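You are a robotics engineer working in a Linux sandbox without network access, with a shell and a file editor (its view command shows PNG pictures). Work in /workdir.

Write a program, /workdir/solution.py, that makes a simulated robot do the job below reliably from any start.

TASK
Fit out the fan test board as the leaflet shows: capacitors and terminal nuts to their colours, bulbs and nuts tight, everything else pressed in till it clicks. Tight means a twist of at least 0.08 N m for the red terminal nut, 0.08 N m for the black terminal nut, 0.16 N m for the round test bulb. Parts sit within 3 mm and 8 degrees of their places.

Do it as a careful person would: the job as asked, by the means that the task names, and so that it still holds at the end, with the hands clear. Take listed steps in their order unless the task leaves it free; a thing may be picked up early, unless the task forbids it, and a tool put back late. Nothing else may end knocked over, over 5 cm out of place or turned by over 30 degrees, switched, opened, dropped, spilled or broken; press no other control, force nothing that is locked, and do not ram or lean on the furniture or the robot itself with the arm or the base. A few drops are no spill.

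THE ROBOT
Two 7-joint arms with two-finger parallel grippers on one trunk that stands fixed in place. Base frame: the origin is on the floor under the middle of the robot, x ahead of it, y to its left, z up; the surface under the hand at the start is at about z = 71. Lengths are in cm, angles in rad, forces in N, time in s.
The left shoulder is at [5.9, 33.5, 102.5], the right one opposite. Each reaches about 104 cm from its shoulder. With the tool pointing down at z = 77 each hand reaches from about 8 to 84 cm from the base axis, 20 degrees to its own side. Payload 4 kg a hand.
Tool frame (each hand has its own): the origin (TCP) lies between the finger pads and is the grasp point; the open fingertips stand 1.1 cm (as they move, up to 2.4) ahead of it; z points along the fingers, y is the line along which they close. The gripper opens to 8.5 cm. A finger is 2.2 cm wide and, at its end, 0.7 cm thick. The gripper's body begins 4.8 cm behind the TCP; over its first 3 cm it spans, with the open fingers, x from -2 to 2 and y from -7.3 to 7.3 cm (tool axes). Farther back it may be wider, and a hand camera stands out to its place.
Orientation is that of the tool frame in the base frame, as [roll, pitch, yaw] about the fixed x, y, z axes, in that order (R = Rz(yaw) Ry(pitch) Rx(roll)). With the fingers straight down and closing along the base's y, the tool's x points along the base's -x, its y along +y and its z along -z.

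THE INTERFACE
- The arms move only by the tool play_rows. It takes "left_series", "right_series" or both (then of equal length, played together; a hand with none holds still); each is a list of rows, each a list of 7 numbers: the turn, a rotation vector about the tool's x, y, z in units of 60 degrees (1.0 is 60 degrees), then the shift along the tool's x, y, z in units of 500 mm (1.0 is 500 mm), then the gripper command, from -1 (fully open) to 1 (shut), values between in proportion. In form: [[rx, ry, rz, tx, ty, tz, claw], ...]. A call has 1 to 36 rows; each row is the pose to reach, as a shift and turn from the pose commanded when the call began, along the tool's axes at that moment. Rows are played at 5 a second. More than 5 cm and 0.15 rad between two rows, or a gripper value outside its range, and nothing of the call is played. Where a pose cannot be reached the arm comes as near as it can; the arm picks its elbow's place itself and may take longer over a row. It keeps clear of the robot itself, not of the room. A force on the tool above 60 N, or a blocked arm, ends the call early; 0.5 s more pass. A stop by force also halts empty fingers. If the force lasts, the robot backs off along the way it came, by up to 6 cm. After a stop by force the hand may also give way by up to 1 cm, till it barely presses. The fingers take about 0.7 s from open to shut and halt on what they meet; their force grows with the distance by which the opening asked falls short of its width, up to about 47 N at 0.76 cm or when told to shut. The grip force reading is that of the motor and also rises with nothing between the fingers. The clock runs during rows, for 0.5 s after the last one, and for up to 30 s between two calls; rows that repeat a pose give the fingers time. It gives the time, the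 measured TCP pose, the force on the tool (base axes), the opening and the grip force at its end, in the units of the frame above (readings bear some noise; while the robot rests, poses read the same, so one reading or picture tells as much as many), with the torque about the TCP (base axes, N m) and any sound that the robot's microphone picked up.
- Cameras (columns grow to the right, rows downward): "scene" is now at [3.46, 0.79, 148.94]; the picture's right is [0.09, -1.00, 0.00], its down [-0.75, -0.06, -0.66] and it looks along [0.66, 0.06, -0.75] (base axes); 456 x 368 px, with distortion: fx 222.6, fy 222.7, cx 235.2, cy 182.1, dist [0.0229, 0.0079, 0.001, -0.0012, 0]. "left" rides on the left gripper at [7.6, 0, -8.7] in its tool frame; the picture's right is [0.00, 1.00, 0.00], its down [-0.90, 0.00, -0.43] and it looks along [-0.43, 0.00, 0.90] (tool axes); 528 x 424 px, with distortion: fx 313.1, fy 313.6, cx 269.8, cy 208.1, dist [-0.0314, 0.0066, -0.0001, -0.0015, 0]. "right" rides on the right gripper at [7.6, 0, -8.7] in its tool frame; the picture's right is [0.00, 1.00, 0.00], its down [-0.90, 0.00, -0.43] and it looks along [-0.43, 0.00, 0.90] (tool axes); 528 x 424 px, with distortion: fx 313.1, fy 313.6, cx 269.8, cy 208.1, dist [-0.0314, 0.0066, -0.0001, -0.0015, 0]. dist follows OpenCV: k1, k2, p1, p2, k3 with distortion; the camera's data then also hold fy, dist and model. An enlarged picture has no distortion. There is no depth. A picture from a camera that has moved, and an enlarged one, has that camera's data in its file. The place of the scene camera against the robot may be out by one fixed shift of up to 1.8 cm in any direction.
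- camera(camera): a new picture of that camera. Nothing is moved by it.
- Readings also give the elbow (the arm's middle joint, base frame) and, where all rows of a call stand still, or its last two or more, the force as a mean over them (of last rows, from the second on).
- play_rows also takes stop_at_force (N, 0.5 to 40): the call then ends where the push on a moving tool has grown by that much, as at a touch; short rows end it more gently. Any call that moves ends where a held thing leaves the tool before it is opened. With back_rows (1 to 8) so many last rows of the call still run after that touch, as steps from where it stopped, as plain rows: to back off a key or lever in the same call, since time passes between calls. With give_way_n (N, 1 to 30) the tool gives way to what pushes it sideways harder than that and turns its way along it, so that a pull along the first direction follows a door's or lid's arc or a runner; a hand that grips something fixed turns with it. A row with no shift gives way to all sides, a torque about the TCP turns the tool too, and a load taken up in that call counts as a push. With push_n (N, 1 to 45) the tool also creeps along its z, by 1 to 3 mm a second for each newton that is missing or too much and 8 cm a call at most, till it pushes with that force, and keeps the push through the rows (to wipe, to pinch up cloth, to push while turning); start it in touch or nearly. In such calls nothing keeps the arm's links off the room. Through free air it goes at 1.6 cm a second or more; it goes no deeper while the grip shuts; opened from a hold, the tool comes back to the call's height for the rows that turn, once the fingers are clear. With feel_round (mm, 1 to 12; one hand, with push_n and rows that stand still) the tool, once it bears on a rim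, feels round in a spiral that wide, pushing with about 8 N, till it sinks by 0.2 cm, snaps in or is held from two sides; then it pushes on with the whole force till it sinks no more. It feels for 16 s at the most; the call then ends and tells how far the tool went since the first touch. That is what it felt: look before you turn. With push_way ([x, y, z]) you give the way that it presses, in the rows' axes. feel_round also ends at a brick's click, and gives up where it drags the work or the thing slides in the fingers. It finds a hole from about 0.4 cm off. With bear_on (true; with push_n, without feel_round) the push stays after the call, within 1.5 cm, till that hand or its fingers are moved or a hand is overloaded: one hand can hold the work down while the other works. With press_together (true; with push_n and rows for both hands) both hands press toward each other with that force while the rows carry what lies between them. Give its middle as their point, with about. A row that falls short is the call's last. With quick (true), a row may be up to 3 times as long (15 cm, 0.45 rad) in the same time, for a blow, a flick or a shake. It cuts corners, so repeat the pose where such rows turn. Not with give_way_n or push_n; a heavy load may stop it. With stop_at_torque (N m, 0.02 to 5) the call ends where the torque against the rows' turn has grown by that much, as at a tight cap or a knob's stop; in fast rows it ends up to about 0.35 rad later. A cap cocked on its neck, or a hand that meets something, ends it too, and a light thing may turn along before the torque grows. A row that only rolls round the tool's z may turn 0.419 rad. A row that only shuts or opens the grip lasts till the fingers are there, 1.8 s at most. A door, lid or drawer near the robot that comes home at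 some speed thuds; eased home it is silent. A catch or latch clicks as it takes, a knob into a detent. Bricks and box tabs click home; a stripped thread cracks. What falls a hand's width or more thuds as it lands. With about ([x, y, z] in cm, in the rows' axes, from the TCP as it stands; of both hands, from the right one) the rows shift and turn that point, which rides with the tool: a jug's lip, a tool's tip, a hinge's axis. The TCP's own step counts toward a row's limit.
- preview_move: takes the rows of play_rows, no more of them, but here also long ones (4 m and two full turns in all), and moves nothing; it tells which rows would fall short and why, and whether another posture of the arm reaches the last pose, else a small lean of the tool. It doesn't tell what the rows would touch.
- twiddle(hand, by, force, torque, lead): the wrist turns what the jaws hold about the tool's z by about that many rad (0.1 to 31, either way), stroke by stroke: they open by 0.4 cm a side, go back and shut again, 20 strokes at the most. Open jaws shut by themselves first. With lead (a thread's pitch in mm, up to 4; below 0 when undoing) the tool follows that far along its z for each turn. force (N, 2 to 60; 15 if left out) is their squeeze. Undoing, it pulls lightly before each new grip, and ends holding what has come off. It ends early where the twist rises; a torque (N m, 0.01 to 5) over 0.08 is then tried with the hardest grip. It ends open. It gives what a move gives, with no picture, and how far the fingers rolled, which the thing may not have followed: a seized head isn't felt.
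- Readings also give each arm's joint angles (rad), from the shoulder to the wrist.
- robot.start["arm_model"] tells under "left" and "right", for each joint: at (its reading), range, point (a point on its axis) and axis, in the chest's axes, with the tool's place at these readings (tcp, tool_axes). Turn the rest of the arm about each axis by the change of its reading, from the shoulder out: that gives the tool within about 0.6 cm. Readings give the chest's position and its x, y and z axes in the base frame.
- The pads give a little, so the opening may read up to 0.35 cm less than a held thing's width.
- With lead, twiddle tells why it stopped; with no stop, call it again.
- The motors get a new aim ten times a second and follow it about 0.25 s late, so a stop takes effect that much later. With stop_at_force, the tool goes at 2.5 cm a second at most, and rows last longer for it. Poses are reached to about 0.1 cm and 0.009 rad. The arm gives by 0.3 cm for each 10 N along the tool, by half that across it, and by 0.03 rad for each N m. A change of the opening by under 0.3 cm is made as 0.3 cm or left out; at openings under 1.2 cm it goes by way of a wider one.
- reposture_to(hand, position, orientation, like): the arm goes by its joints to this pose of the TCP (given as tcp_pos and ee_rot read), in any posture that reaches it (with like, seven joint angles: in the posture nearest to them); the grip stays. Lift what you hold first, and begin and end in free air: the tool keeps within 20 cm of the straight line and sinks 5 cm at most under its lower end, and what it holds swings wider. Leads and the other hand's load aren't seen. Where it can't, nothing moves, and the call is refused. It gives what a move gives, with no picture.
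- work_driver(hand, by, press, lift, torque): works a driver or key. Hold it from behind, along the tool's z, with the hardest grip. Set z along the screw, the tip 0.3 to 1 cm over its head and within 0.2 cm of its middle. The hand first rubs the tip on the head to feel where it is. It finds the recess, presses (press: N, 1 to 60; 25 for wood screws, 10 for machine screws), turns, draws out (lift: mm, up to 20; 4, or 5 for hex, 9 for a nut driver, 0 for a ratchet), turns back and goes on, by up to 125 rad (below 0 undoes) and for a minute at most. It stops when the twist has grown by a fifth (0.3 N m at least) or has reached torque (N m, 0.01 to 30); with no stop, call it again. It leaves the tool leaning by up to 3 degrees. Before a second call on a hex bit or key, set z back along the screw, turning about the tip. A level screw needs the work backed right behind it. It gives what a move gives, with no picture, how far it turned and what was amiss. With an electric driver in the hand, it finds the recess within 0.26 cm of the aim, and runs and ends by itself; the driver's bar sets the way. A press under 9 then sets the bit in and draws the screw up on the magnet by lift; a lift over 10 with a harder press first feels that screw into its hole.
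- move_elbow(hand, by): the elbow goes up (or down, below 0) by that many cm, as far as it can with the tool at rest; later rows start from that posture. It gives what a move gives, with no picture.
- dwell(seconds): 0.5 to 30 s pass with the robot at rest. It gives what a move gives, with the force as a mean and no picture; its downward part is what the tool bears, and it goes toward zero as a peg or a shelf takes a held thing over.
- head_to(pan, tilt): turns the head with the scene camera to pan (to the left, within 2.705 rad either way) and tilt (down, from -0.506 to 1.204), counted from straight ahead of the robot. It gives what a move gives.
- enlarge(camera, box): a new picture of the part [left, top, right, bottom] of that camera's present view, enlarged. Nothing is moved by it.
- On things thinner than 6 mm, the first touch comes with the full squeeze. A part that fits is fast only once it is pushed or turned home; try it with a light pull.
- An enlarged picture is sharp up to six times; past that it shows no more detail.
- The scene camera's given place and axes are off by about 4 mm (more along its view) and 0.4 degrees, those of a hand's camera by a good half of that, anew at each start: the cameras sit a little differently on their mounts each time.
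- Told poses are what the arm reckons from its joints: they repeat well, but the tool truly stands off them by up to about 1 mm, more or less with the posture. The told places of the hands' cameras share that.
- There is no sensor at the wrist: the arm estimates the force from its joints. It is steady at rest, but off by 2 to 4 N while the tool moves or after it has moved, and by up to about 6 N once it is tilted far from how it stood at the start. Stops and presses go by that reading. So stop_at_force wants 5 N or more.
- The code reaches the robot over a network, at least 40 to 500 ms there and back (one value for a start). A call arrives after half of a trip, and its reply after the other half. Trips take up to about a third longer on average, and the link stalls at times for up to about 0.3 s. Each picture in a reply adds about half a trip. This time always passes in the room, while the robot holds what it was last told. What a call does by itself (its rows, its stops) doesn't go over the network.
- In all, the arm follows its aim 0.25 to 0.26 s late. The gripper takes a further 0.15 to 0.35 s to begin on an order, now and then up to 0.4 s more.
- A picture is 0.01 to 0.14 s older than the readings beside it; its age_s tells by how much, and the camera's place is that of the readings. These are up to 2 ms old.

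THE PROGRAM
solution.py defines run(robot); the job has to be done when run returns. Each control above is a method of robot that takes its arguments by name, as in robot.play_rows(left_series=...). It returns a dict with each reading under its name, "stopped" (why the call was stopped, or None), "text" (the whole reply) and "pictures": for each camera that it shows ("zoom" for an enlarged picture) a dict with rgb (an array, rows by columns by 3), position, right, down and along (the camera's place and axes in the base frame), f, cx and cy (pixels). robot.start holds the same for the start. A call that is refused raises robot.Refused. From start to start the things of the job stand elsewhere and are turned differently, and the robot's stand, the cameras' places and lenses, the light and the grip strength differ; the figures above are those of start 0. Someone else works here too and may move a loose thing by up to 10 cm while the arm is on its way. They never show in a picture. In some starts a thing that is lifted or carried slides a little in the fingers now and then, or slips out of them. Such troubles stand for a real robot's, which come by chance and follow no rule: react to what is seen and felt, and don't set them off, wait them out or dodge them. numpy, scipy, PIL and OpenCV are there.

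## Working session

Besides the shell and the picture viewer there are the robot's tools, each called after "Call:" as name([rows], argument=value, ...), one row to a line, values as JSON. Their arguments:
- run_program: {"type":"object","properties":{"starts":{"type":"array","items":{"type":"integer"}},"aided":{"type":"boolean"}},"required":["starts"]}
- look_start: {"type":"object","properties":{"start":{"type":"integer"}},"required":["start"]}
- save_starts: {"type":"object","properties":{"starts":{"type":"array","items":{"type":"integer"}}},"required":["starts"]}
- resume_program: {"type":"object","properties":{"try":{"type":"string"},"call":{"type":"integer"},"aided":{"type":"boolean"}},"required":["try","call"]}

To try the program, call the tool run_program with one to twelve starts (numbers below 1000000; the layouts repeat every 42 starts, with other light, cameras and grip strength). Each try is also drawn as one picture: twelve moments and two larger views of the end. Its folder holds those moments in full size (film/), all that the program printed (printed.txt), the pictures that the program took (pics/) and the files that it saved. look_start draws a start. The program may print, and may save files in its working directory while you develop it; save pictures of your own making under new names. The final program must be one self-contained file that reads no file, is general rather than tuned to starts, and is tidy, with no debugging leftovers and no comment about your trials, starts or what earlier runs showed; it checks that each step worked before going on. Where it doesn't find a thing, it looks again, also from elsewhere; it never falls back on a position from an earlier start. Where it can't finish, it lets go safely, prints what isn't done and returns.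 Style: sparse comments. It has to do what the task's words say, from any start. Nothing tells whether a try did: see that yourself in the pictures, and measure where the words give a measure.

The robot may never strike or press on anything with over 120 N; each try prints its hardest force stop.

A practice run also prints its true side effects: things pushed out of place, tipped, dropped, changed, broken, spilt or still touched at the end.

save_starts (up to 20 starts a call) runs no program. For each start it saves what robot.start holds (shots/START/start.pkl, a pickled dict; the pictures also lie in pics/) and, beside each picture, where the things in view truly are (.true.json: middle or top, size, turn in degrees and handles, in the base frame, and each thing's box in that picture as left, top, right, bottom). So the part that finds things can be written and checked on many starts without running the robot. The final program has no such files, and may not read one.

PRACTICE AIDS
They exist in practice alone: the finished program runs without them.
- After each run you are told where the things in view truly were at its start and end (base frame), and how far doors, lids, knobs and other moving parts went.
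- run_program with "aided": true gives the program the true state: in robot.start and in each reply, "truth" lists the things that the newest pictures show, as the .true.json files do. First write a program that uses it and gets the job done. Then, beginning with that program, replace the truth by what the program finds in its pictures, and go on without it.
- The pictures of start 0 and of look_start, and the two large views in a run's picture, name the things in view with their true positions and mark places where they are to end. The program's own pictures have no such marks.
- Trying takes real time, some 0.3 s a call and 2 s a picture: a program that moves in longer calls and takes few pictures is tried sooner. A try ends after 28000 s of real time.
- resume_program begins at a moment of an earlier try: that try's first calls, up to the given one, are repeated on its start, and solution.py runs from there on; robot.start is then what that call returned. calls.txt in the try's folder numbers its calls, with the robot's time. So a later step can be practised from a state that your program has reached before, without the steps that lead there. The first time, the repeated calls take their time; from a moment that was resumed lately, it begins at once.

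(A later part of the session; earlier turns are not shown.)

Call:
run_program(starts=[20,21,22,23,24,25,26,27,28,29,30,31])

```text
start 20: the program ran to its end; ended at 2148 s after 1064 calls; force stops 1, the hardest at 60 N; side effects: none; picture: runs/023_start20/film.png
truly, at the start (base frame, cm): fan test board middle [70.5, -6.0, 74.7], turned -90.0 degrees; white rocker module middle [68.7, -26.2, 72.9], turned 53.0 degrees; white rocker module middle [62.3, -39.0, 72.9], turned -11.0 degrees; white rocker module middle [61.8, -28.0, 72.9], turned -12.0 degrees; white rocker module middle [57.1, -50.6, 72.6], turned -90.0 degrees; cream regulator module middle [52.7, -21.3, 73.3], turned 74.0 degrees; black regulator knob middle [55.8, -31.2, 72.7], turned 165.0 degrees; red neon lens middle [51.5, -28.0, 72.6], turned -59.0 degrees; white test capacitor middle [80.6, -31.3, 72.2], turned 96.0 degrees; yellow test capacitor middle [90.6, -35.7, 72.2], turned 117.0 degrees; blue test capacitor middle [74.2, -45.8, 74.1], turned -90.0 degrees; green test capacitor middle [83.9, -39.0, 72.2], turned 89.0 degrees; porcelain fuse carrier middle [63.8, 33.3, 73.7], turned -88.0 degrees; porcelain fuse carrier middle [52.1, 6.1, 72.0], turned -10.0 degrees; porcelain fuse carrier middle [64.3, 17.3, 73.7], turned -88.0 degrees; black shorting link middle [53.5, 25.2, 72.5], turned -70.0 degrees
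truly, at the end (base frame, cm): fan test board middle [70.3, -5.9, 74.7], turned -90.0 degrees; white rocker module middle [70.3, -14.9, 76.0], turned 90.0 degrees; white rocker module middle [70.3, -6.3, 76.0], turned 90.0 degrees; white rocker module middle [70.3, -10.6, 76.0], turned 90.0 degrees; white rocker module middle [70.3, -19.2, 76.0], turned -90.0 degrees; cream regulator module middle [70.3, 5.3, 76.3], turned -90.0 degrees; black regulator knob middle [70.3, 5.3, 78.0], turned -165.0 degrees; red neon lens middle [70.3, -0.9, 75.9], turned -85.0 degrees; white test capacitor middle [77.5, -6.3, 77.9], turned 159.0 degrees; yellow test capacitor middle [77.5, -10.6, 78.0], turned -75.0 degrees; blue test capacitor middle [77.5, -14.9, 77.9], turned -105.0 degrees; green test capacitor middle [77.5, -19.2, 77.9], turned 28.0 degrees; porcelain fuse carrier middle [63.1, 2.9, 77.7], turned 90.0 degrees; porcelain fuse carrier middle [63.2, 7.1, 77.7], turned -90.0 degrees; porcelain fuse carrier middle [63.2, -1.3, 77.7], turned 90.0 degrees; black shorting link middle [63.1, -6.3, 76.3], turned -89.0 degrees

start 21: the program ran to its end; ended at 1858 s after 892 calls; force stops 0; side effects: none; picture: runs/023_start21/film.png
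truly, at the start (base frame, cm): fan test board middle [65.5, 4.0, 74.7], turned -90.0 degrees; white rocker module middle [61.2, -17.2, 73.3], turned -90.0 degrees; white rocker module middle [62.5, -23.8, 72.9], turned 178.0 degrees; white rocker module middle [58.7, -28.0, 72.9], turned 170.0 degrees; white rocker module middle [50.9, -38.4, 72.9], turned -113.0 degrees; cream regulator module middle [51.0, -14.6, 73.7], turned 97.0 degrees; black regulator knob middle [48.3, -8.5, 71.9], turned 19.0 degrees; red neon lens middle [46.8, -30.8, 72.6], turned 47.0 degrees; white test capacitor middle [78.3, -27.6, 72.2], turned -130.0 degrees; yellow test capacitor middle [77.8, -16.5, 72.2], turned -145.0 degrees; blue test capacitor middle [69.6, -29.1, 73.0], turned -42.0 degrees; green test capacitor middle [68.5, -16.2, 73.0], turned -91.0 degrees; porcelain fuse carrier middle [56.5, 41.2, 73.0], turned -179.0 degrees; porcelain fuse carrier middle [46.8, 31.4, 72.8], turned -52.0 degrees; porcelain fuse carrier middle [48.4, 40.0, 72.8], turned -54.0 degrees; black shorting link middle [51.2, 44.0, 73.6], turned -88.0 degrees
truly, at the end (base frame, cm): fan test board middle [65.4, 4.1, 74.7], turned -90.0 degrees; white rocker module middle [65.3, 3.7, 76.0], turned -90.0 degrees; white rocker module middle [65.3, -4.9, 76.0], turned -90.0 degrees; white rocker module middle [65.3, -9.2, 76.0], turned 90.0 degrees; white rocker module middle [65.3, -0.6, 76.0], turned -90.0 degrees; cream regulator module middle [65.4, 15.3, 76.3], turned -90.0 degrees; black regulator knob middle [65.4, 15.3, 78.0], turned 49.0 degrees; red neon lens middle [65.4, 9.1, 75.9], turned 116.0 degrees; white test capacitor middle [72.6, 3.6, 77.9], turned -2.0 degrees;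 yellow test capacitor middle [72.5, -0.7, 77.9], turned 169.0 degrees; blue test capacitor middle [72.5, -5.0, 77.9], turned -79.0 degrees; green test capacitor middle [72.5, -9.3, 77.9], turned -162.0 degrees; porcelain fuse carrier middle [58.2, 12.9, 77.7], turned -90.0 degrees; porcelain fuse carrier middle [58.2, 8.7, 77.7], turned 90.0 degrees; porcelain fuse carrier middle [58.3, 17.1, 77.7], turned -90.0 degrees; black shorting link middle [58.2, 3.7, 76.3], turned 89.0 degrees

start 22: the program ran to its end; ended at 1871 s after 907 calls; force stops 0; side effects: none; picture: runs/023_start22/film.png
truly, at the start (base frame, cm): fan test board middle [60.5, -6.0, 74.7], turned -90.0 degrees; white rocker module middle [60.2, -29.2, 72.9], turned 2.0 degrees; white rocker module middle [50.6, -43.3, 72.9], turned 29.0 degrees; white rocker module middle [43.4, -19.3, 72.1], turned 92.0 degrees; white rocker module middle [41.1, -46.1, 72.9], turned -179.0 degrees; cream regulator module middle [42.2, -33.4, 73.7], turned 123.0 degrees; black regulator knob middle [54.2, -36.3, 72.7], turned -60.0 degrees; red neon lens middle [60.8, -34.2, 72.6], turned -11.0 degrees; white test capacitor middle [69.3, -38.7, 72.6], turned -50.0 degrees; yellow test capacitor middle [71.6, -32.3, 72.2], turned -175.0 degrees; blue test capacitor middle [70.8, -44.6, 72.2], turned 37.0 degrees; green test capacitor middle [64.9, -24.7, 73.0], turned -3.0 degrees; porcelain fuse carrier middle [56.9, 33.0, 73.7], turned -91.0 degrees; porcelain fuse carrier middle [49.6, 21.2, 72.8], turned 173.0 degrees; porcelain fuse carrier middle [44.9, 9.4, 72.0], turned -150.0 degrees; black shorting link middle [44.1, 31.8, 72.5], turned 141.0 degrees
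truly, at the end (base frame, cm): fan test board middle [60.4, -6.0, 74.7], turned -90.0 degrees; white rocker module middle [60.4, -15.0, 76.0], turned -90.0 degrees; white rocker module middle [60.4, -6.4, 76.0], turned 91.0 degrees; white rocker module middle [60.4, -10.7, 76.0], turned -90.0 degrees; white rocker module middle [60.4, -19.3, 76.0], turned -90.0 degrees; cream regulator module middle [60.4, 5.2, 76.3], turned 90.0 degrees; black regulator knob middle [60.4, 5.2, 78.0], turned -179.0 degrees; red neon lens middle [60.4, -1.0, 75.9], turned -71.0 degrees; white test capacitor middle [67.6, -6.4, 77.9], turned 110.0 degrees; yellow test capacitor middle [67.6, -10.7, 77.9], turned 44.0 degrees; blue test capacitor middle [67.6, -15.0, 77.9], turned 15.0 degrees; green test capacitor middle [67.6, -19.3, 77.9], turned -102.0 degrees; porcelain fuse carrier middle [53.2, -1.4, 77.7], turned -90.0 degrees; porcelain fuse carrier middle [53.2, 2.8, 77.7], turned 90.0 degrees; porcelain fuse carrier middle [53.2, 7.0, 77.7], turned -90.0 degrees; black shorting link middle [53.2, -10.7, 76.3], turned -90.0 degrees

start 23: the program ran to its end; ended at 1939 s after 974 calls; force stops 0; side effects: none; picture: runs/023_start23/film.png
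truly, at the start (base frame, cm): fan test board middle [65.5, 9.0, 74.7], turned -90.0 degrees; white rocker module middle [64.2, -18.7, 72.9], turned 78.0 degrees; white rocker module middle [55.2, -28.2, 72.9], turned -178.0 degrees; white rocker module middle [57.6, -14.1, 72.9], turned 52.0 degrees; white rocker module middle [60.0, -35.3, 72.6], turned -90.0 degrees; cream regulator module middle [49.9, -7.6, 73.5], turned -151.0 degrees; black regulator knob middle [50.4, -23.8, 72.7], turned 76.0 degrees; red neon lens middle [60.4, -25.6, 72.6], turned 49.0 degrees; white test capacitor middle [67.4, -27.2, 73.0], turned 83.0 degrees; yellow test capacitor middle [75.2, -11.2, 72.2], turned 11.0 degrees; blue test capacitor middle [76.6, -22.5, 72.2], turned -43.0 degrees; green test capacitor middle [84.7, -21.6, 72.2], turned -99.0 degrees; porcelain fuse carrier middle [56.3, 49.1, 72.9], turned 110.0 degrees; porcelain fuse carrier middle [59.7, 39.5, 73.7], turned -90.0 degrees; porcelain fuse carrier middle [48.7, 28.0, 72.8], turned 176.0 degrees; black shorting link middle [47.0, 35.1, 72.5], turned -177.0 degrees
truly, at the end (base frame, cm): fan test board middle [65.4, 8.9, 74.7], turned -90.0 degrees; white rocker module middle [65.4, 4.2, 76.0], turned -90.0 degrees; white rocker module middle [65.4, -0.1, 76.0], turned -90.0 degrees; white rocker module middle [65.4, 8.5, 76.0], turned -90.0 degrees; white rocker module middle [65.4, -4.4, 76.0], turned 90.0 degrees; cream regulator module middle [65.5, 20.1, 76.3], turned -90.0 degrees; black regulator knob middle [65.5, 20.1, 78.0], turned -151.0 degrees; red neon lens middle [65.5, 13.9, 75.9], turned -94.0 degrees; white test capacitor middle [72.6, 8.5, 77.9], turned -72.0 degrees; yellow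 test capacitor middle [72.6, 4.2, 77.9], turned -118.0 degrees; blue test capacitor middle [72.6, -0.1, 77.9], turned 170.0 degrees; green test capacitor middle [72.6, -4.4, 77.9], turned 139.0 degrees; porcelain fuse carrier middle [58.3, 21.9, 77.7], turned -90.0 degrees; porcelain fuse carrier middle [58.3, 13.5, 77.7], turned -90.0 degrees; porcelain fuse carrier middle [58.3, 17.7, 77.7], turned 90.0 degrees; black shorting link middle [58.2, 8.5, 76.3], turned 90.0 degrees

start 24: the program ran to its end; ended at 1838 s after 880 calls; force stops 0; side effects: none; picture: runs/023_start24/film.png
truly, at the start (base frame, cm): fan test board middle [55.5, -6.0, 74.7], turned -90.0 degrees; white rocker module middle [42.5, -35.6, 72.9], turned -163.0 degrees; white rocker module middle [37.1, -44.5, 72.9], turned 147.0 degrees; white rocker module middle [37.7, -35.9, 72.9], turned -28.0 degrees; white rocker module middle [48.5, -47.9, 72.9], turned -75.0 degrees; cream regulator module middle [38.1, -27.2, 73.7], turned 168.0 degrees; black regulator knob middle [38.3, -16.9, 71.9], turned 133.0 degrees; red neon lens middle [51.8, -42.2, 72.6], turned -113.0 degrees; white test capacitor middle [69.6, -46.7, 72.2], turned -45.0 degrees; yellow test capacitor middle [61.8, -45.8, 73.0], turned -15.0 degrees; blue test capacitor middle [57.1, -38.7, 73.0], turned -146.0 degrees; green test capacitor middle [71.1, -25.0, 72.2], turned 29.0 degrees; porcelain fuse carrier middle [43.0, 22.0, 72.8], turned 36.0 degrees; porcelain fuse carrier middle [40.2, 12.9, 72.8], turned -31.0 degrees; porcelain fuse carrier middle [47.9, 16.1, 72.8], turned -177.0 degrees; black shorting link middle [46.6, 34.0, 72.5], turned -110.0 degrees
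truly, at the end (base frame, cm): fan test board middle [55.5, -6.0, 74.7], turned -90.0 degrees; white rocker module middle [55.5, -6.4, 76.0], turned 90.0 degrees; white rocker module middle [55.5, -19.3, 76.0], turned 90.0 degrees; white rocker module middle [55.5, -15.0, 76.0], turned -90.0 degrees; white rocker module middle [55.5, -10.7, 76.0], turned -90.0 degrees; cream regulator module middle [55.5, 5.2, 76.3], turned -90.0 degrees; black regulator knob middle [55.5, 5.2, 78.0], turned 177.0 degrees; red neon lens middle [55.5, -1.0, 75.9], turned -72.0 degrees; white test capacitor middle [62.7, -6.4, 78.0], turned 69.0 degrees; yellow test capacitor middle [62.7, -10.7, 77.9], turned 45.0 degrees; blue test capacitor middle [62.7, -15.0, 77.9], turned 10.0 degrees; green test capacitor middle [62.7, -19.3, 77.9], turned -45.0 degrees; porcelain fuse carrier middle [48.3, -1.4, 77.6], turned 90.0 degrees; porcelain fuse carrier middle [48.3, 7.0, 77.7], turned 90.0 degrees; porcelain fuse carrier middle [48.3, 2.8, 77.7], turned 90.0 degrees; black shorting link middle [48.3, -10.7, 76.3], turned 89.0 degrees

start 25: the program ran to its end; ended at 2157 s after 979 calls; force stops 0; side effects: none; picture: runs/023_start25/film.png
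truly, at the start (base frame, cm): fan test board middle [65.5, -6.0, 74.7], turned -90.0 degrees; white rocker module middle [50.4, -18.1, 72.1], turned -121.0 degrees; white rocker module middle [46.3, -34.8, 72.9], turned -176.0 degrees; white rocker module middle [56.9, -38.5, 72.9], turned -122.0 degrees; white rocker module middle [57.7, -48.4, 72.9], turned -117.0 degrees; cream regulator module middle [52.3, -30.5, 73.7], turned 72.0 degrees; black regulator knob middle [47.8, -44.0, 72.7], turned -44.0 degrees; red neon lens middle [58.2, -43.4, 72.6], turned 100.0 degrees; white test capacitor middle [80.3, -44.1, 72.2], turned 95.0 degrees; yellow test capacitor middle [77.6, -26.2, 72.2], turned 38.0 degrees; blue test capacitor middle [75.2, -35.1, 72.2], turned -165.0 degrees; green test capacitor middle [68.1, -35.3, 73.0], turned 129.0 degrees; porcelain fuse carrier middle [53.1, 30.2, 72.9], turned 83.0 degrees; porcelain fuse carrier middle [59.7, 24.5, 73.7], turned -90.0 degrees; porcelain fuse carrier middle [59.7, 16.5, 73.7], turned -90.0 degrees; black shorting link middle [51.2, 34.0, 73.6], turned -90.0 degrees
truly, at the end (base frame, cm): fan test board middle [65.4, -6.0, 74.7], turned -90.0 degrees; white rocker module middle [65.4, -6.4, 76.0], turned 90.0 degrees; white rocker module middle [65.4, -15.0, 76.0], turned -90.0 degrees; white rocker module middle [65.4, -19.3, 76.0], turned -90.0 degrees; white rocker module middle [65.4, -10.7, 76.0], turned -90.0 degrees; cream regulator module middle [65.4, 5.2, 76.3], turned -90.0 degrees; black regulator knob middle [65.4, 5.2, 78.0], turned 106.0 degrees; red neon lens middle [65.4, -1.0, 75.9], turned 13.0 degrees; white test capacitor middle [72.6, -6.4, 77.9], turned 136.0 degrees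; yellow test capacitor middle [72.6, -10.7, 77.9], turned 46.0 degrees; blue test capacitor middle [72.6, -15.0, 78.0], turned -151.0 degrees; green test capacitor middle [72.6, -19.3, 77.9], turned -71.0 degrees; porcelain fuse carrier middle [58.3, 7.0, 77.7], turned -90.0 degrees; porcelain fuse carrier middle [58.3, 2.8, 77.6], turned 90.0 degrees; porcelain fuse carrier middle [58.3, -1.4, 77.7], turned 90.0 degrees; black shorting link middle [58.2, -6.4, 76.3], turned 90.0 degrees

start 26: the program ran to its end; ended at 25 s after 20 calls; force stops 0; side effects: none; picture: runs/023_start26/film.png
truly, at the start (base frame, cm): fan test board middle [57.6, 8.5, 74.7], turned 171.0 degrees; white rocker module middle [43.8, -23.6, 72.9], turned -99.0 degrees; white rocker module middle [59.6, -18.0, 72.9], turned -55.0 degrees; white rocker module middle [57.3, -28.4, 72.9], turned -19.0 degrees; white rocker module middle [51.4, -33.5, 72.9], turned -122.0 degrees; cream regulator module middle [42.8, -10.0, 73.7], turned -103.0 degrees; black regulator knob middle [50.2, -17.8, 72.7], turned 164.0 degrees; red neon lens middle [58.6, -11.3, 72.6], turned 17.0 degrees; white test capacitor middle [62.5, -28.6, 73.0], turned 145.0 degrees; yellow test capacitor middle [69.5, -30.6, 72.6], turned -49.0 degrees; blue test capacitor middle [74.6, -10.1, 72.2], turned -171.0 degrees; green test capacitor middle [66.8, -18.9, 73.0], turned -172.0 degrees; porcelain fuse carrier middle [58.0, 45.1, 73.7], turned -90.0 degrees; porcelain fuse carrier middle [46.6, 39.3, 72.9], turned -167.0 degrees; porcelain fuse carrier middle [53.7, 26.6, 72.8], turned 0.0 degrees; black shorting link middle [44.7, 46.0, 72.5], turned -152.0 degrees
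truly, at the end (base frame, cm): fan test board middle [57.6, 8.5, 74.7], turned 171.0 degrees; white rocker module middle [43.8, -23.6, 72.9], turned -99.0 degrees; white rocker module middle [59.6, -18.0, 72.9], turned -55.0 degrees; white rocker module middle [57.3, -28.4, 72.9], turned -19.0 degrees; white rocker module middle [51.4, -33.5, 72.9], turned -122.0 degrees; cream regulator module middle [42.8, -10.0, 73.7], turned -103.0 degrees; black regulator knob middle [50.2, -17.8, 72.7], turned 164.0 degrees; red neon lens middle [58.6, -11.3, 72.6], turned 17.0 degrees; white test capacitor middle [62.5, -28.6, 73.0], turned 145.0 degrees; yellow test capacitor middle [69.5, -30.6, 72.6], turned -49.0 degrees; blue test capacitor middle [74.6, -10.1, 72.2], turned -171.0 degrees; green test capacitor middle [66.8, -18.9, 73.0], turned -172.0 degrees; porcelain fuse carrier middle [58.0, 45.1, 73.7], turned -90.0 degrees; porcelain fuse carrier middle [46.6, 39.3, 72.9], turned -167.0 degrees; porcelain fuse carrier middle [53.7, 26.6, 72.8], turned 0.0 degrees; black shorting link middle [44.7, 46.0, 72.5], turned -152.0 degrees

start 27: the program ran to its end; ended at 1935 s after 943 calls; force stops 0; side effects: none; picture: runs/023_start27/film.png
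truly, at the start (base frame, cm): fan test board middle [55.5, 4.0, 74.7], turned -90.0 degrees; white rocker module middle [48.1, -15.8, 72.9], turned -176.0 degrees; white rocker module middle [46.0, -29.6, 72.9], turned 22.0 degrees; white rocker module middle [37.8, -5.9, 72.1], turned 149.0 degrees; white rocker module middle [36.1, -11.6, 72.5], turned 117.0 degrees; cream regulator module middle [47.0, -22.5, 73.7], turned 109.0 degrees; black regulator knob middle [38.2, -26.1, 72.7], turned -36.0 degrees; red neon lens middle [53.6, -30.6, 72.6], turned -112.0 degrees; white test capacitor middle [70.7, -17.3, 72.2], turned 131.0 degrees; yellow test capacitor middle [64.8, -17.9, 72.2], turned -80.0 degrees; blue test capacitor middle [65.5, -27.7, 72.2], turned -12.0 degrees; green test capacitor middle [58.9, -27.6, 73.0], turned -152.0 degrees; porcelain fuse carrier middle [52.2, 43.1, 73.7], turned -91.0 degrees; porcelain fuse carrier middle [52.1, 35.1, 73.7], turned -91.0 degrees; porcelain fuse carrier middle [40.6, 18.4, 72.0], turned -60.0 degrees; black shorting link middle [47.7, 44.1, 72.5], turned -15.0 degrees
truly, at the end (base frame, cm): fan test board middle [55.5, 4.0, 74.7], turned -90.0 degrees; white rocker module middle [55.5, -0.7, 76.0], turned 90.0 degrees; white rocker module middle [55.5, 3.6, 76.0], turned -90.0 degrees; white rocker module middle [55.5, -9.3, 76.0], turned 91.0 degrees; white rocker module middle [55.5, -5.0, 76.0], turned 90.0 degrees; cream regulator module middle [55.5, 15.2, 76.3], turned 90.0 degrees; black regulator knob middle [55.5, 15.2, 78.0], turned -141.0 degrees; red neon lens middle [55.5, 9.0, 75.9], turned -1.0 degrees; white test capacitor middle [62.7, 3.6, 77.9], turned 80.0 degrees; yellow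 test capacitor middle [62.7, -0.7, 77.9], turned -48.0 degrees; blue test capacitor middle [62.7, -5.0, 77.9], turned -64.0 degrees; green test capacitor middle [62.7, -9.3, 77.9], turned -146.0 degrees; porcelain fuse carrier middle [48.3, 8.7, 77.6], turned -90.0 degrees; porcelain fuse carrier middle [48.3, 12.9, 77.7], turned 90.0 degrees; porcelain fuse carrier middle [48.3, 17.1, 77.7], turned -90.0 degrees; black shorting link middle [48.3, 3.7, 76.3], turned 90.0 degrees

start 28: the program ran to its end; ended at 2238 s after 1118 calls; force stops 0; side effects: panel cap green on the floor; picture: runs/023_start28/film.png
truly, at the start (base frame, cm): fan test board middle [55.5, -11.0, 74.7], turned -90.0 degrees; white rocker module middle [51.2, -32.2, 73.3], turned -90.0 degrees; white rocker module middle [48.2, -39.1, 72.9], turned -162.0 degrees; white rocker module middle [54.8, -46.4, 72.9], turned -180.0 degrees; white rocker module middle [35.9, -44.4, 72.9], turned 177.0 degrees; cream regulator module middle [38.6, -35.2, 73.7], turned 12.0 degrees; black regulator knob middle [39.4, -20.3, 71.9], turned 174.0 degrees; red neon lens middle [44.0, -40.5, 72.6], turned -56.0 degrees; white test capacitor middle [60.1, -34.7, 73.0], turned -30.0 degrees; yellow test capacitor middle [65.6, -50.0, 72.2], turned 167.0 degrees; blue test capacitor middle [66.5, -38.3, 72.2], turned -112.0 degrees; green test capacitor middle [68.7, -35.6, 72.2], turned 84.0 degrees; porcelain fuse carrier middle [49.7, 27.5, 73.7], turned -90.0 degrees; porcelain fuse carrier middle [36.9, 5.4, 72.5], turned -109.0 degrees; porcelain fuse carrier middle [45.5, 14.9, 72.8], turned 10.0 degrees; black shorting link middle [37.1, 29.0, 72.5], turned 171.0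 degrees
truly, at the end (base frame, cm): fan test board middle [55.3, -10.8, 74.7], turned -90.0 degrees; white rocker module middle [55.3, -11.2, 76.0], turned 90.0 degrees; white rocker module middle [55.3, -19.8, 76.0], turned -89.0 degrees; white rocker module middle [55.3, -15.5, 76.0], turned 90.0 degrees; white rocker module middle [55.3, -24.1, 76.0], turned -89.0 degrees; cream regulator module middle [55.3, 0.4, 76.3], turned 89.0 degrees; black regulator knob middle [55.3, 0.4, 78.0], turned -146.0 degrees; red neon lens middle [55.3, -5.8, 75.9], turned 86.0 degrees; white test capacitor middle [62.5, -11.2, 78.0], turned -61.0 degrees; yellow test capacitor middle [62.5, -15.5, 77.9], turned -48.0 degrees; blue test capacitor middle [62.5, -19.8, 77.9], turned -141.0 degrees; porcelain fuse carrier middle [48.1, -6.2, 77.6], turned -90.0 degrees; porcelain fuse carrier middle [48.1, 2.2, 77.7], turned 90.0 degrees; porcelain fuse carrier middle [48.1, -2.0, 77.7], turned 90.0 degrees; black shorting link middle [48.1, -15.5, 76.3], turned -92.0 degrees; black shorting link middle [48.1, -11.2, 76.3], turned -90.0 degrees

start 29: the program ran to its end; ended at 1962 s after 987 calls; force stops 0; side effects: none; picture: runs/023_start29/film.png
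truly, at the start (base frame, cm): fan test board middle [60.5, -11.0, 74.7], turned -90.0 degrees; white rocker module middle [56.2, -32.2, 73.3], turned -90.0 degrees; white rocker module middle [56.2, -38.4, 73.3], turned -90.0 degrees; white rocker module middle [46.7, -43.2, 72.9], turned -155.0 degrees; white rocker module middle [47.1, -55.5, 72.4], turned -93.0 degrees; cream regulator module middle [48.5, -37.4, 73.7], turned -91.0 degrees; black regulator knob middle [52.9, -48.9, 72.7], turned 170.0 degrees; red neon lens middle [46.3, -27.6, 71.8], turned 168.0 degrees; white test capacitor middle [80.1, -40.2, 72.2], turned 72.0 degrees; yellow test capacitor middle [74.3, -41.6, 72.2], turned 113.0 degrees; blue test capacitor middle [70.2, -40.1, 72.2], turned -6.0 degrees; green test capacitor middle [75.8, -30.3, 72.2], turned -144.0 degrees; porcelain fuse carrier middle [53.6, 26.0, 72.8], turned 17.0 degrees; porcelain fuse carrier middle [55.9, 21.5, 73.7], turned -88.0 degrees; porcelain fuse carrier middle [53.6, 16.4, 72.8], turned 35.0 degrees; black shorting link middle [43.7, 29.4, 72.5], turned -169.0 degrees
truly, at the end (base frame, cm): fan test board middle [60.3, -10.9, 74.7], turned -91.0 degrees; white rocker module middle [60.2, -11.3, 76.0], turned 89.0 degrees; white rocker module middle [60.2, -15.6, 76.0], turned -90.0 degrees; white rocker module middle [60.1, -24.2, 76.0], turned -91.0 degrees; white rocker module middle [60.1, -19.9, 76.0], turned -91.0 degrees; cream regulator module middle [60.4, 0.3, 76.3], turned 89.0 degrees; black regulator knob middle [60.4, 0.3, 78.0], turned 17.0 degrees; red neon lens middle [60.3, -5.9, 75.9], turned 48.0 degrees; white test capacitor middle [67.4, -11.4, 77.9], turned 30.0 degrees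; yellow test capacitor middle [67.4, -15.7, 77.9], turned -34.0 degrees; blue test capacitor middle [67.3, -20.0, 77.9], turned -87.0 degrees; green test capacitor middle [67.3, -24.3, 77.9], turned -151.0 degrees; porcelain fuse carrier middle [53.2, -2.0, 77.7], turned 89.0 degrees; porcelain fuse carrier middle [53.2, -6.2, 77.7], turned 89.0 degrees; porcelain fuse carrier middle [53.3, 2.2, 77.7], turned 89.0 degrees; black shorting link middle [53.0, -15.5, 76.3], turned -90.0 degrees

start 30: the program ran to its end; ended at 2072 s after 935 calls; force stops 1, the hardest at 60 N; side effects: none; picture: runs/023_start30/film.png
truly, at the start (base frame, cm): fan test board middle [60.5, 9.0, 74.7], turned -90.0 degrees; white rocker module middle [43.8, -18.6, 72.9], turned -95.0 degrees; white rocker module middle [55.6, -28.7, 72.9], turned -169.0 degrees; white rocker module middle [51.5, -26.7, 72.9], turned -177.0 degrees; white rocker module middle [54.3, -35.7, 72.6], turned -90.0 degrees; cream regulator module middle [44.8, -1.0, 72.9], turned -110.0 degrees; black regulator knob middle [45.3, -6.8, 71.9], turned 0.0 degrees; red neon lens middle [47.1, -13.7, 72.6], turned -60.0 degrees; white test capacitor middle [62.4, -23.2, 73.0], turned -152.0 degrees; yellow test capacitor middle [75.5, -10.0, 72.2], turned 25.0 degrees; blue test capacitor middle [63.9, -17.0, 73.0], turned 82.0 degrees; green test capacitor middle [73.5, -19.7, 72.2], turned 2.0 degrees; porcelain fuse carrier middle [57.5, 48.0, 73.7], turned -89.0 degrees; porcelain fuse carrier middle [44.8, 35.8, 72.8], turned 28.0 degrees; porcelain fuse carrier middle [57.7, 32.0, 73.7], turned -89.0 degrees; black shorting link middle [51.8, 48.3, 72.5], turned 153.0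 degrees
truly, at the end (base frame, cm): fan test board middle [60.5, 9.0, 74.7], turned -90.0 degrees; white rocker module middle [60.5, 4.3, 76.0], turned -90.0 degrees; white rocker module middle [60.5, 8.6, 76.0], turned -90.0 degrees; white rocker module middle [60.5, 0.0, 76.0], turned 90.0 degrees; white rocker module middle [60.5, -4.3, 76.0], turned -91.0 degrees; cream regulator module middle [60.5, 20.2, 76.3], turned 90.0 degrees; black regulator knob middle [60.5, 20.2, 78.0], turned -45.0 degrees; red neon lens middle [60.5, 14.0, 75.9], turned -79.0 degrees; white test capacitor middle [67.7, 8.6, 77.9], turned -64.0 degrees; yellow test capacitor middle [67.7, 4.3, 77.9], turned -104.0 degrees; blue test capacitor middle [67.7, 0.0, 77.9], turned -88.0 degrees; green test capacitor middle [67.7, -4.3, 78.0], turned -61.0 degrees; porcelain fuse carrier middle [53.4, 17.8, 77.7], turned -90.0 degrees; porcelain fuse carrier middle [53.4, 22.0, 77.6], turned 90.0 degrees; porcelain fuse carrier middle [53.4, 13.6, 77.7], turned -90.0 degrees; black shorting link middle [53.3, 4.4, 76.3], turned 88.0 degrees

start 31: the program ran to its end; ended at 1779 s after 923 calls; force stops 0; side effects: none; picture: runs/023_start31/film.png
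truly, at the start (base frame, cm): fan test board middle [65.5, 9.0, 74.7], turned -90.0 degrees; white rocker module middle [49.1, -3.9, 72.1], turned 56.0 degrees; white rocker module middle [57.2, -23.6, 72.9], turned 46.0 degrees; white rocker module middle [62.7, -23.8, 72.9], turned -118.0 degrees; white rocker module middle [45.0, -21.7, 72.7], turned -180.0 degrees; cream regulator module middle [48.5, -15.0, 73.7], turned 172.0 degrees; black regulator knob middle [48.0, -27.2, 72.7], turned -108.0 degrees; red neon lens middle [57.1, -13.0, 72.6], turned -174.0 degrees; white test capacitor middle [68.4, -29.4, 73.0], turned 151.0 degrees; yellow test capacitor middle [83.5, -26.1, 72.2], turned 125.0 degrees; blue test capacitor middle [79.3, -17.0, 72.2], turned 157.0 degrees; green test capacitor middle [71.3, -22.1, 73.0], turned 156.0 degrees; porcelain fuse carrier middle [56.5, 49.4, 72.9], turned -165.0 degrees; porcelain fuse carrier middle [57.4, 40.9, 72.8], turned 154.0 degrees; porcelain fuse carrier middle [61.4, 32.4, 73.7], turned -87.0 degrees; black shorting link middle [51.9, 49.3, 73.6], turned -87.0 degrees
truly, at the end (base frame, cm): fan test board middle [65.5, 8.9, 74.7], turned -90.0 degrees; white rocker module middle [65.4, -0.1, 76.0], turned 90.0 degrees; white rocker module middle [65.5, 8.5, 76.0], turned -90.0 degrees; white rocker module middle [65.5, 4.2, 76.0], turned 90.0 degrees; white rocker module middle [65.4, -4.4, 76.0], turned -90.0 degrees; cream regulator module middle [65.5, 20.1, 76.3], turned 90.0 degrees; black regulator knob middle [65.5, 20.1, 78.0], turned -35.0 degrees; red neon lens middle [65.5, 13.9, 75.9], turned -44.0 degrees; white test capacitor middle [72.7, 8.5, 77.9], turned -155.0 degrees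; yellow test capacitor middle [72.7, 4.2, 77.9], turned -149.0 degrees; blue test capacitor middle [72.6, -0.1, 77.9], turned 44.0 degrees; green test capacitor middle [72.6, -4.4, 77.9], turned -146.0 degrees; porcelain fuse carrier middle [58.3, 22.0, 77.7], turned 90.0 degrees; porcelain fuse carrier middle [58.4, 17.8, 77.7], turned 90.0 degrees; porcelain fuse carrier middle [58.3, 13.6, 77.6], turned 90.0 degrees; black shorting link middle [58.3, 8.6, 76.3], turned 90.0 degrees
```

```bash
cd /workdir; for s in 20 21 22 23 24 25 26 27 28 29 30 31; do echo "== $s"; cat runs/023_start$s/printed.txt | tail -3; grep -E "SETBACK|Not done|SCREWED|Traceback|nudge|shift|RELAXED|SWUNG|blocked|passed its limit|UNWIND|REFUSED" runs/023_start$s/log.txt | cut -c1-170; done
```

```text
== 20
  199.1     ! right play_rows stopped in row 6 (right hand): the force on the tool passed its limit at 60 N (the readings are from after the {'heard': 'snap'}
  591.8 SETBACK the white capacitor is not where it was
  601.7  > shift right 3.9 w 4.6 (array([ 83.9, -22.4,  73.8]), 'tilt', 15) 0.5
  699.8  > shift right 3.3 w 4.6 (array([ 89.7, -36. ,  73.8]), 'tilt', 30) 0.5
  835.1  > shift right 2.9 w 4.6 (array([ 83.4, -38.9,  73.8]), 'tilt', 15) 0.5
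  958.0     ! right play_rows stopped in row 8 (right hand): the arm was blocked; the commanded pose is now the measured one {'heard': 'snap'}
 1200.5  > nudge left [58.11 12.58 74.2 ] [-2.4 -2.4  0. ]
 1484.1   SCREWED red nut 40.61 True
 1684.4   SCREWED black nut 38.73 True
 1895.3   SCREWED bulb 18.85 True
 1897.1  > shift left 0.7 w 4.5 (array([61.6, 28.5, 74.9]), 'tilt', 15) 0.5
 2140.2   SCREWED bulb 18.7 True
== 21
 1320.6   SCREWED red nut 38.88 True
 1507.6   SCREWED black nut 41.67 True
 1692.5   SCREWED bulb 19.25 True
 1849.8   SCREWED bulb 18.44 True
== 22
  408.2 SETBACK the regulator slipped
  490.9 SETBACK the knob slipped
  917.6 SETBACK the fuse does not go in
 1364.2   SCREWED red nut 38.8 True
 1534.3   SCREWED black nut 42.21 True
 1699.1   SCREWED bulb 18.81 True
 1863.8   SCREWED bulb 18.17 True
== 23
  428.5 SETBACK the knob is not where it was
 1375.2   SCREWED red nut 38.22 True
 1569.5   SCREWED black nut 38.07 True
 1729.2   SCREWED bulb 19.17 True
 1931.0   SCREWED bulb 18.29 True
== 24
 1355.3   SCREWED red nut 38.38 True
 1529.3   SCREWED black nut 41.31 True
 1684.0   SCREWED bulb 18.13 True
 1831.0   SCREWED bulb 17.3 True
== 25
  412.0 SETBACK the rocker is not where it was
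  775.0     ! right play_rows stopped in row 8 (right hand): the arm was blocked; the commanded pose is now the measured one {'heard': 'snap'}
 1506.5   SCREWED red nut 41.36 True
 1733.2   SCREWED black nut 38.05 True
 1956.3   SCREWED bulb 18.37 True
 2149.6   SCREWED bulb 18.76 True
== 26
   22.6 Not done: rocker at (0.0, -0.4) on the board
   22.6 Not done: rocker at (0.0, -4.7) on the board
   22.6 Not done: rocker at (0.0, -9.0) on the board
   22.6 Not done: rocker at (0.0, -13.3) on the board
   22.6 Not done: regulator at (0.0, 11.2) on the board
   22.6 Not done: knob at (0.0, 11.2) on the board
   22.6 Not done: lens at (0.0, 5.0) on the board
   22.6 Not done: white capacitor at (7.2, -0.4) on the board
   22.6 Not done: yellow capacitor at (7.2, -4.7) on the board
   22.6 Not done: blue capacitor at (7.2, -9.0) on the board
   22.6 Not done: green capacitor at (7.2, -13.3) on the board
   22.6 Not done: fuse at (-7.2, 4.6) on the board
   22.6 Not done: fuse at (-7.2, 8.8) on the board
   22.6 Not done: fuse at (-7.2, 13.0) on the board
   22.6 Not done: link at (-7.2, -0.4) on the board
   22.6 Not done: link at (-7.2, -4.7) on the board
   22.6 Not done: red nut at (-7.2, -9.2) on the board
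   22.6 Not done: black nut at (-7.2, -13.5) on the board
   22.6 Not done: bulb at (7.2, 5.5) on the board
   22.6 Not done: bulb at (7.2, 12.2) on the board
== 27
  277.1 SETBACK the fingers missed the rocker
 1120.9  > shift left 0.2 w 4.5 (array([43.3, 28.5, 74.4]), 'tilt', 3) 0.5
 1404.8   SCREWED red nut 40.99 True
 1612.0   SCREWED black nut 38.09 True
 1762.5   SCREWED bulb 17.04 True
 1927.4   SCREWED bulb 18.16 True
== 28
  474.1 SETBACK the lens slipped
  793.3 SETBACK the green capacitor slipped
 1112.4 SETBACK the right hand missed the fuse
 1144.3 SETBACK the right hand missed the fuse
 1367.0  > shift right 0.9 w 2.44 (array([38.8, 24.8, 74.5]), 'tilt', 1) 0.5
 1633.4   SCREWED red nut 40.23 True
 1786.2   SCREWED black nut 38.91 True
 1943.5   SCREWED bulb 17.47 True
 2097.3   SCREWED bulb 18.17 True
 2237.7 Not done: green capacitor at (7.2, -13.3) on the board
== 29
  465.4  > nudge right [ 43.18 -27.42  73.8 ] [1.2 0.  0. ]
  489.8  > nudge right [ 43.87 -27.24  74.02] [1.2 0.  0. ]
  513.8   RELAXED 2 6.91
  513.8  > shift right 6.9 w 1.2 (array([ 46.4, -27.2,  73.8]), 'tilt', 15) 0.3
  767.3  > shift right 2.6 w 4.6 (array([ 70.1, -40.1,  73.7]), 'tilt', 15) 0.5
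 1433.1   SCREWED red nut 40.96 True
 1637.5   SCREWED black nut 38.09 True
 1778.9   SCREWED bulb 17.64 True
 1954.8   SCREWED bulb 18.61 True
== 30
  632.3 SETBACK the left hand missed the white capacitor
  660.6 SETBACK the left hand missed the white capacitor
  790.7     ! left play_rows stopped in row 6 (left hand): the force on the tool passed its limit at 60 N (the readings are from after the  {'heard': 'snap'}
 1551.0   SCREWED red nut 41.89 True
 1729.3   SCREWED black nut 40.06 True
 1897.7   SCREWED bulb 17.8 True
 2064.2   SCREWED bulb 17.13 True
== 31
  437.3 SETBACK the knob is not where it was
 1271.9   SCREWED red nut 37.74 True
 1469.2   SCREWED black nut 38.01 True
 1624.2   SCREWED bulb 18.39 True
 1771.3   SCREWED bulb 18.36 True
```

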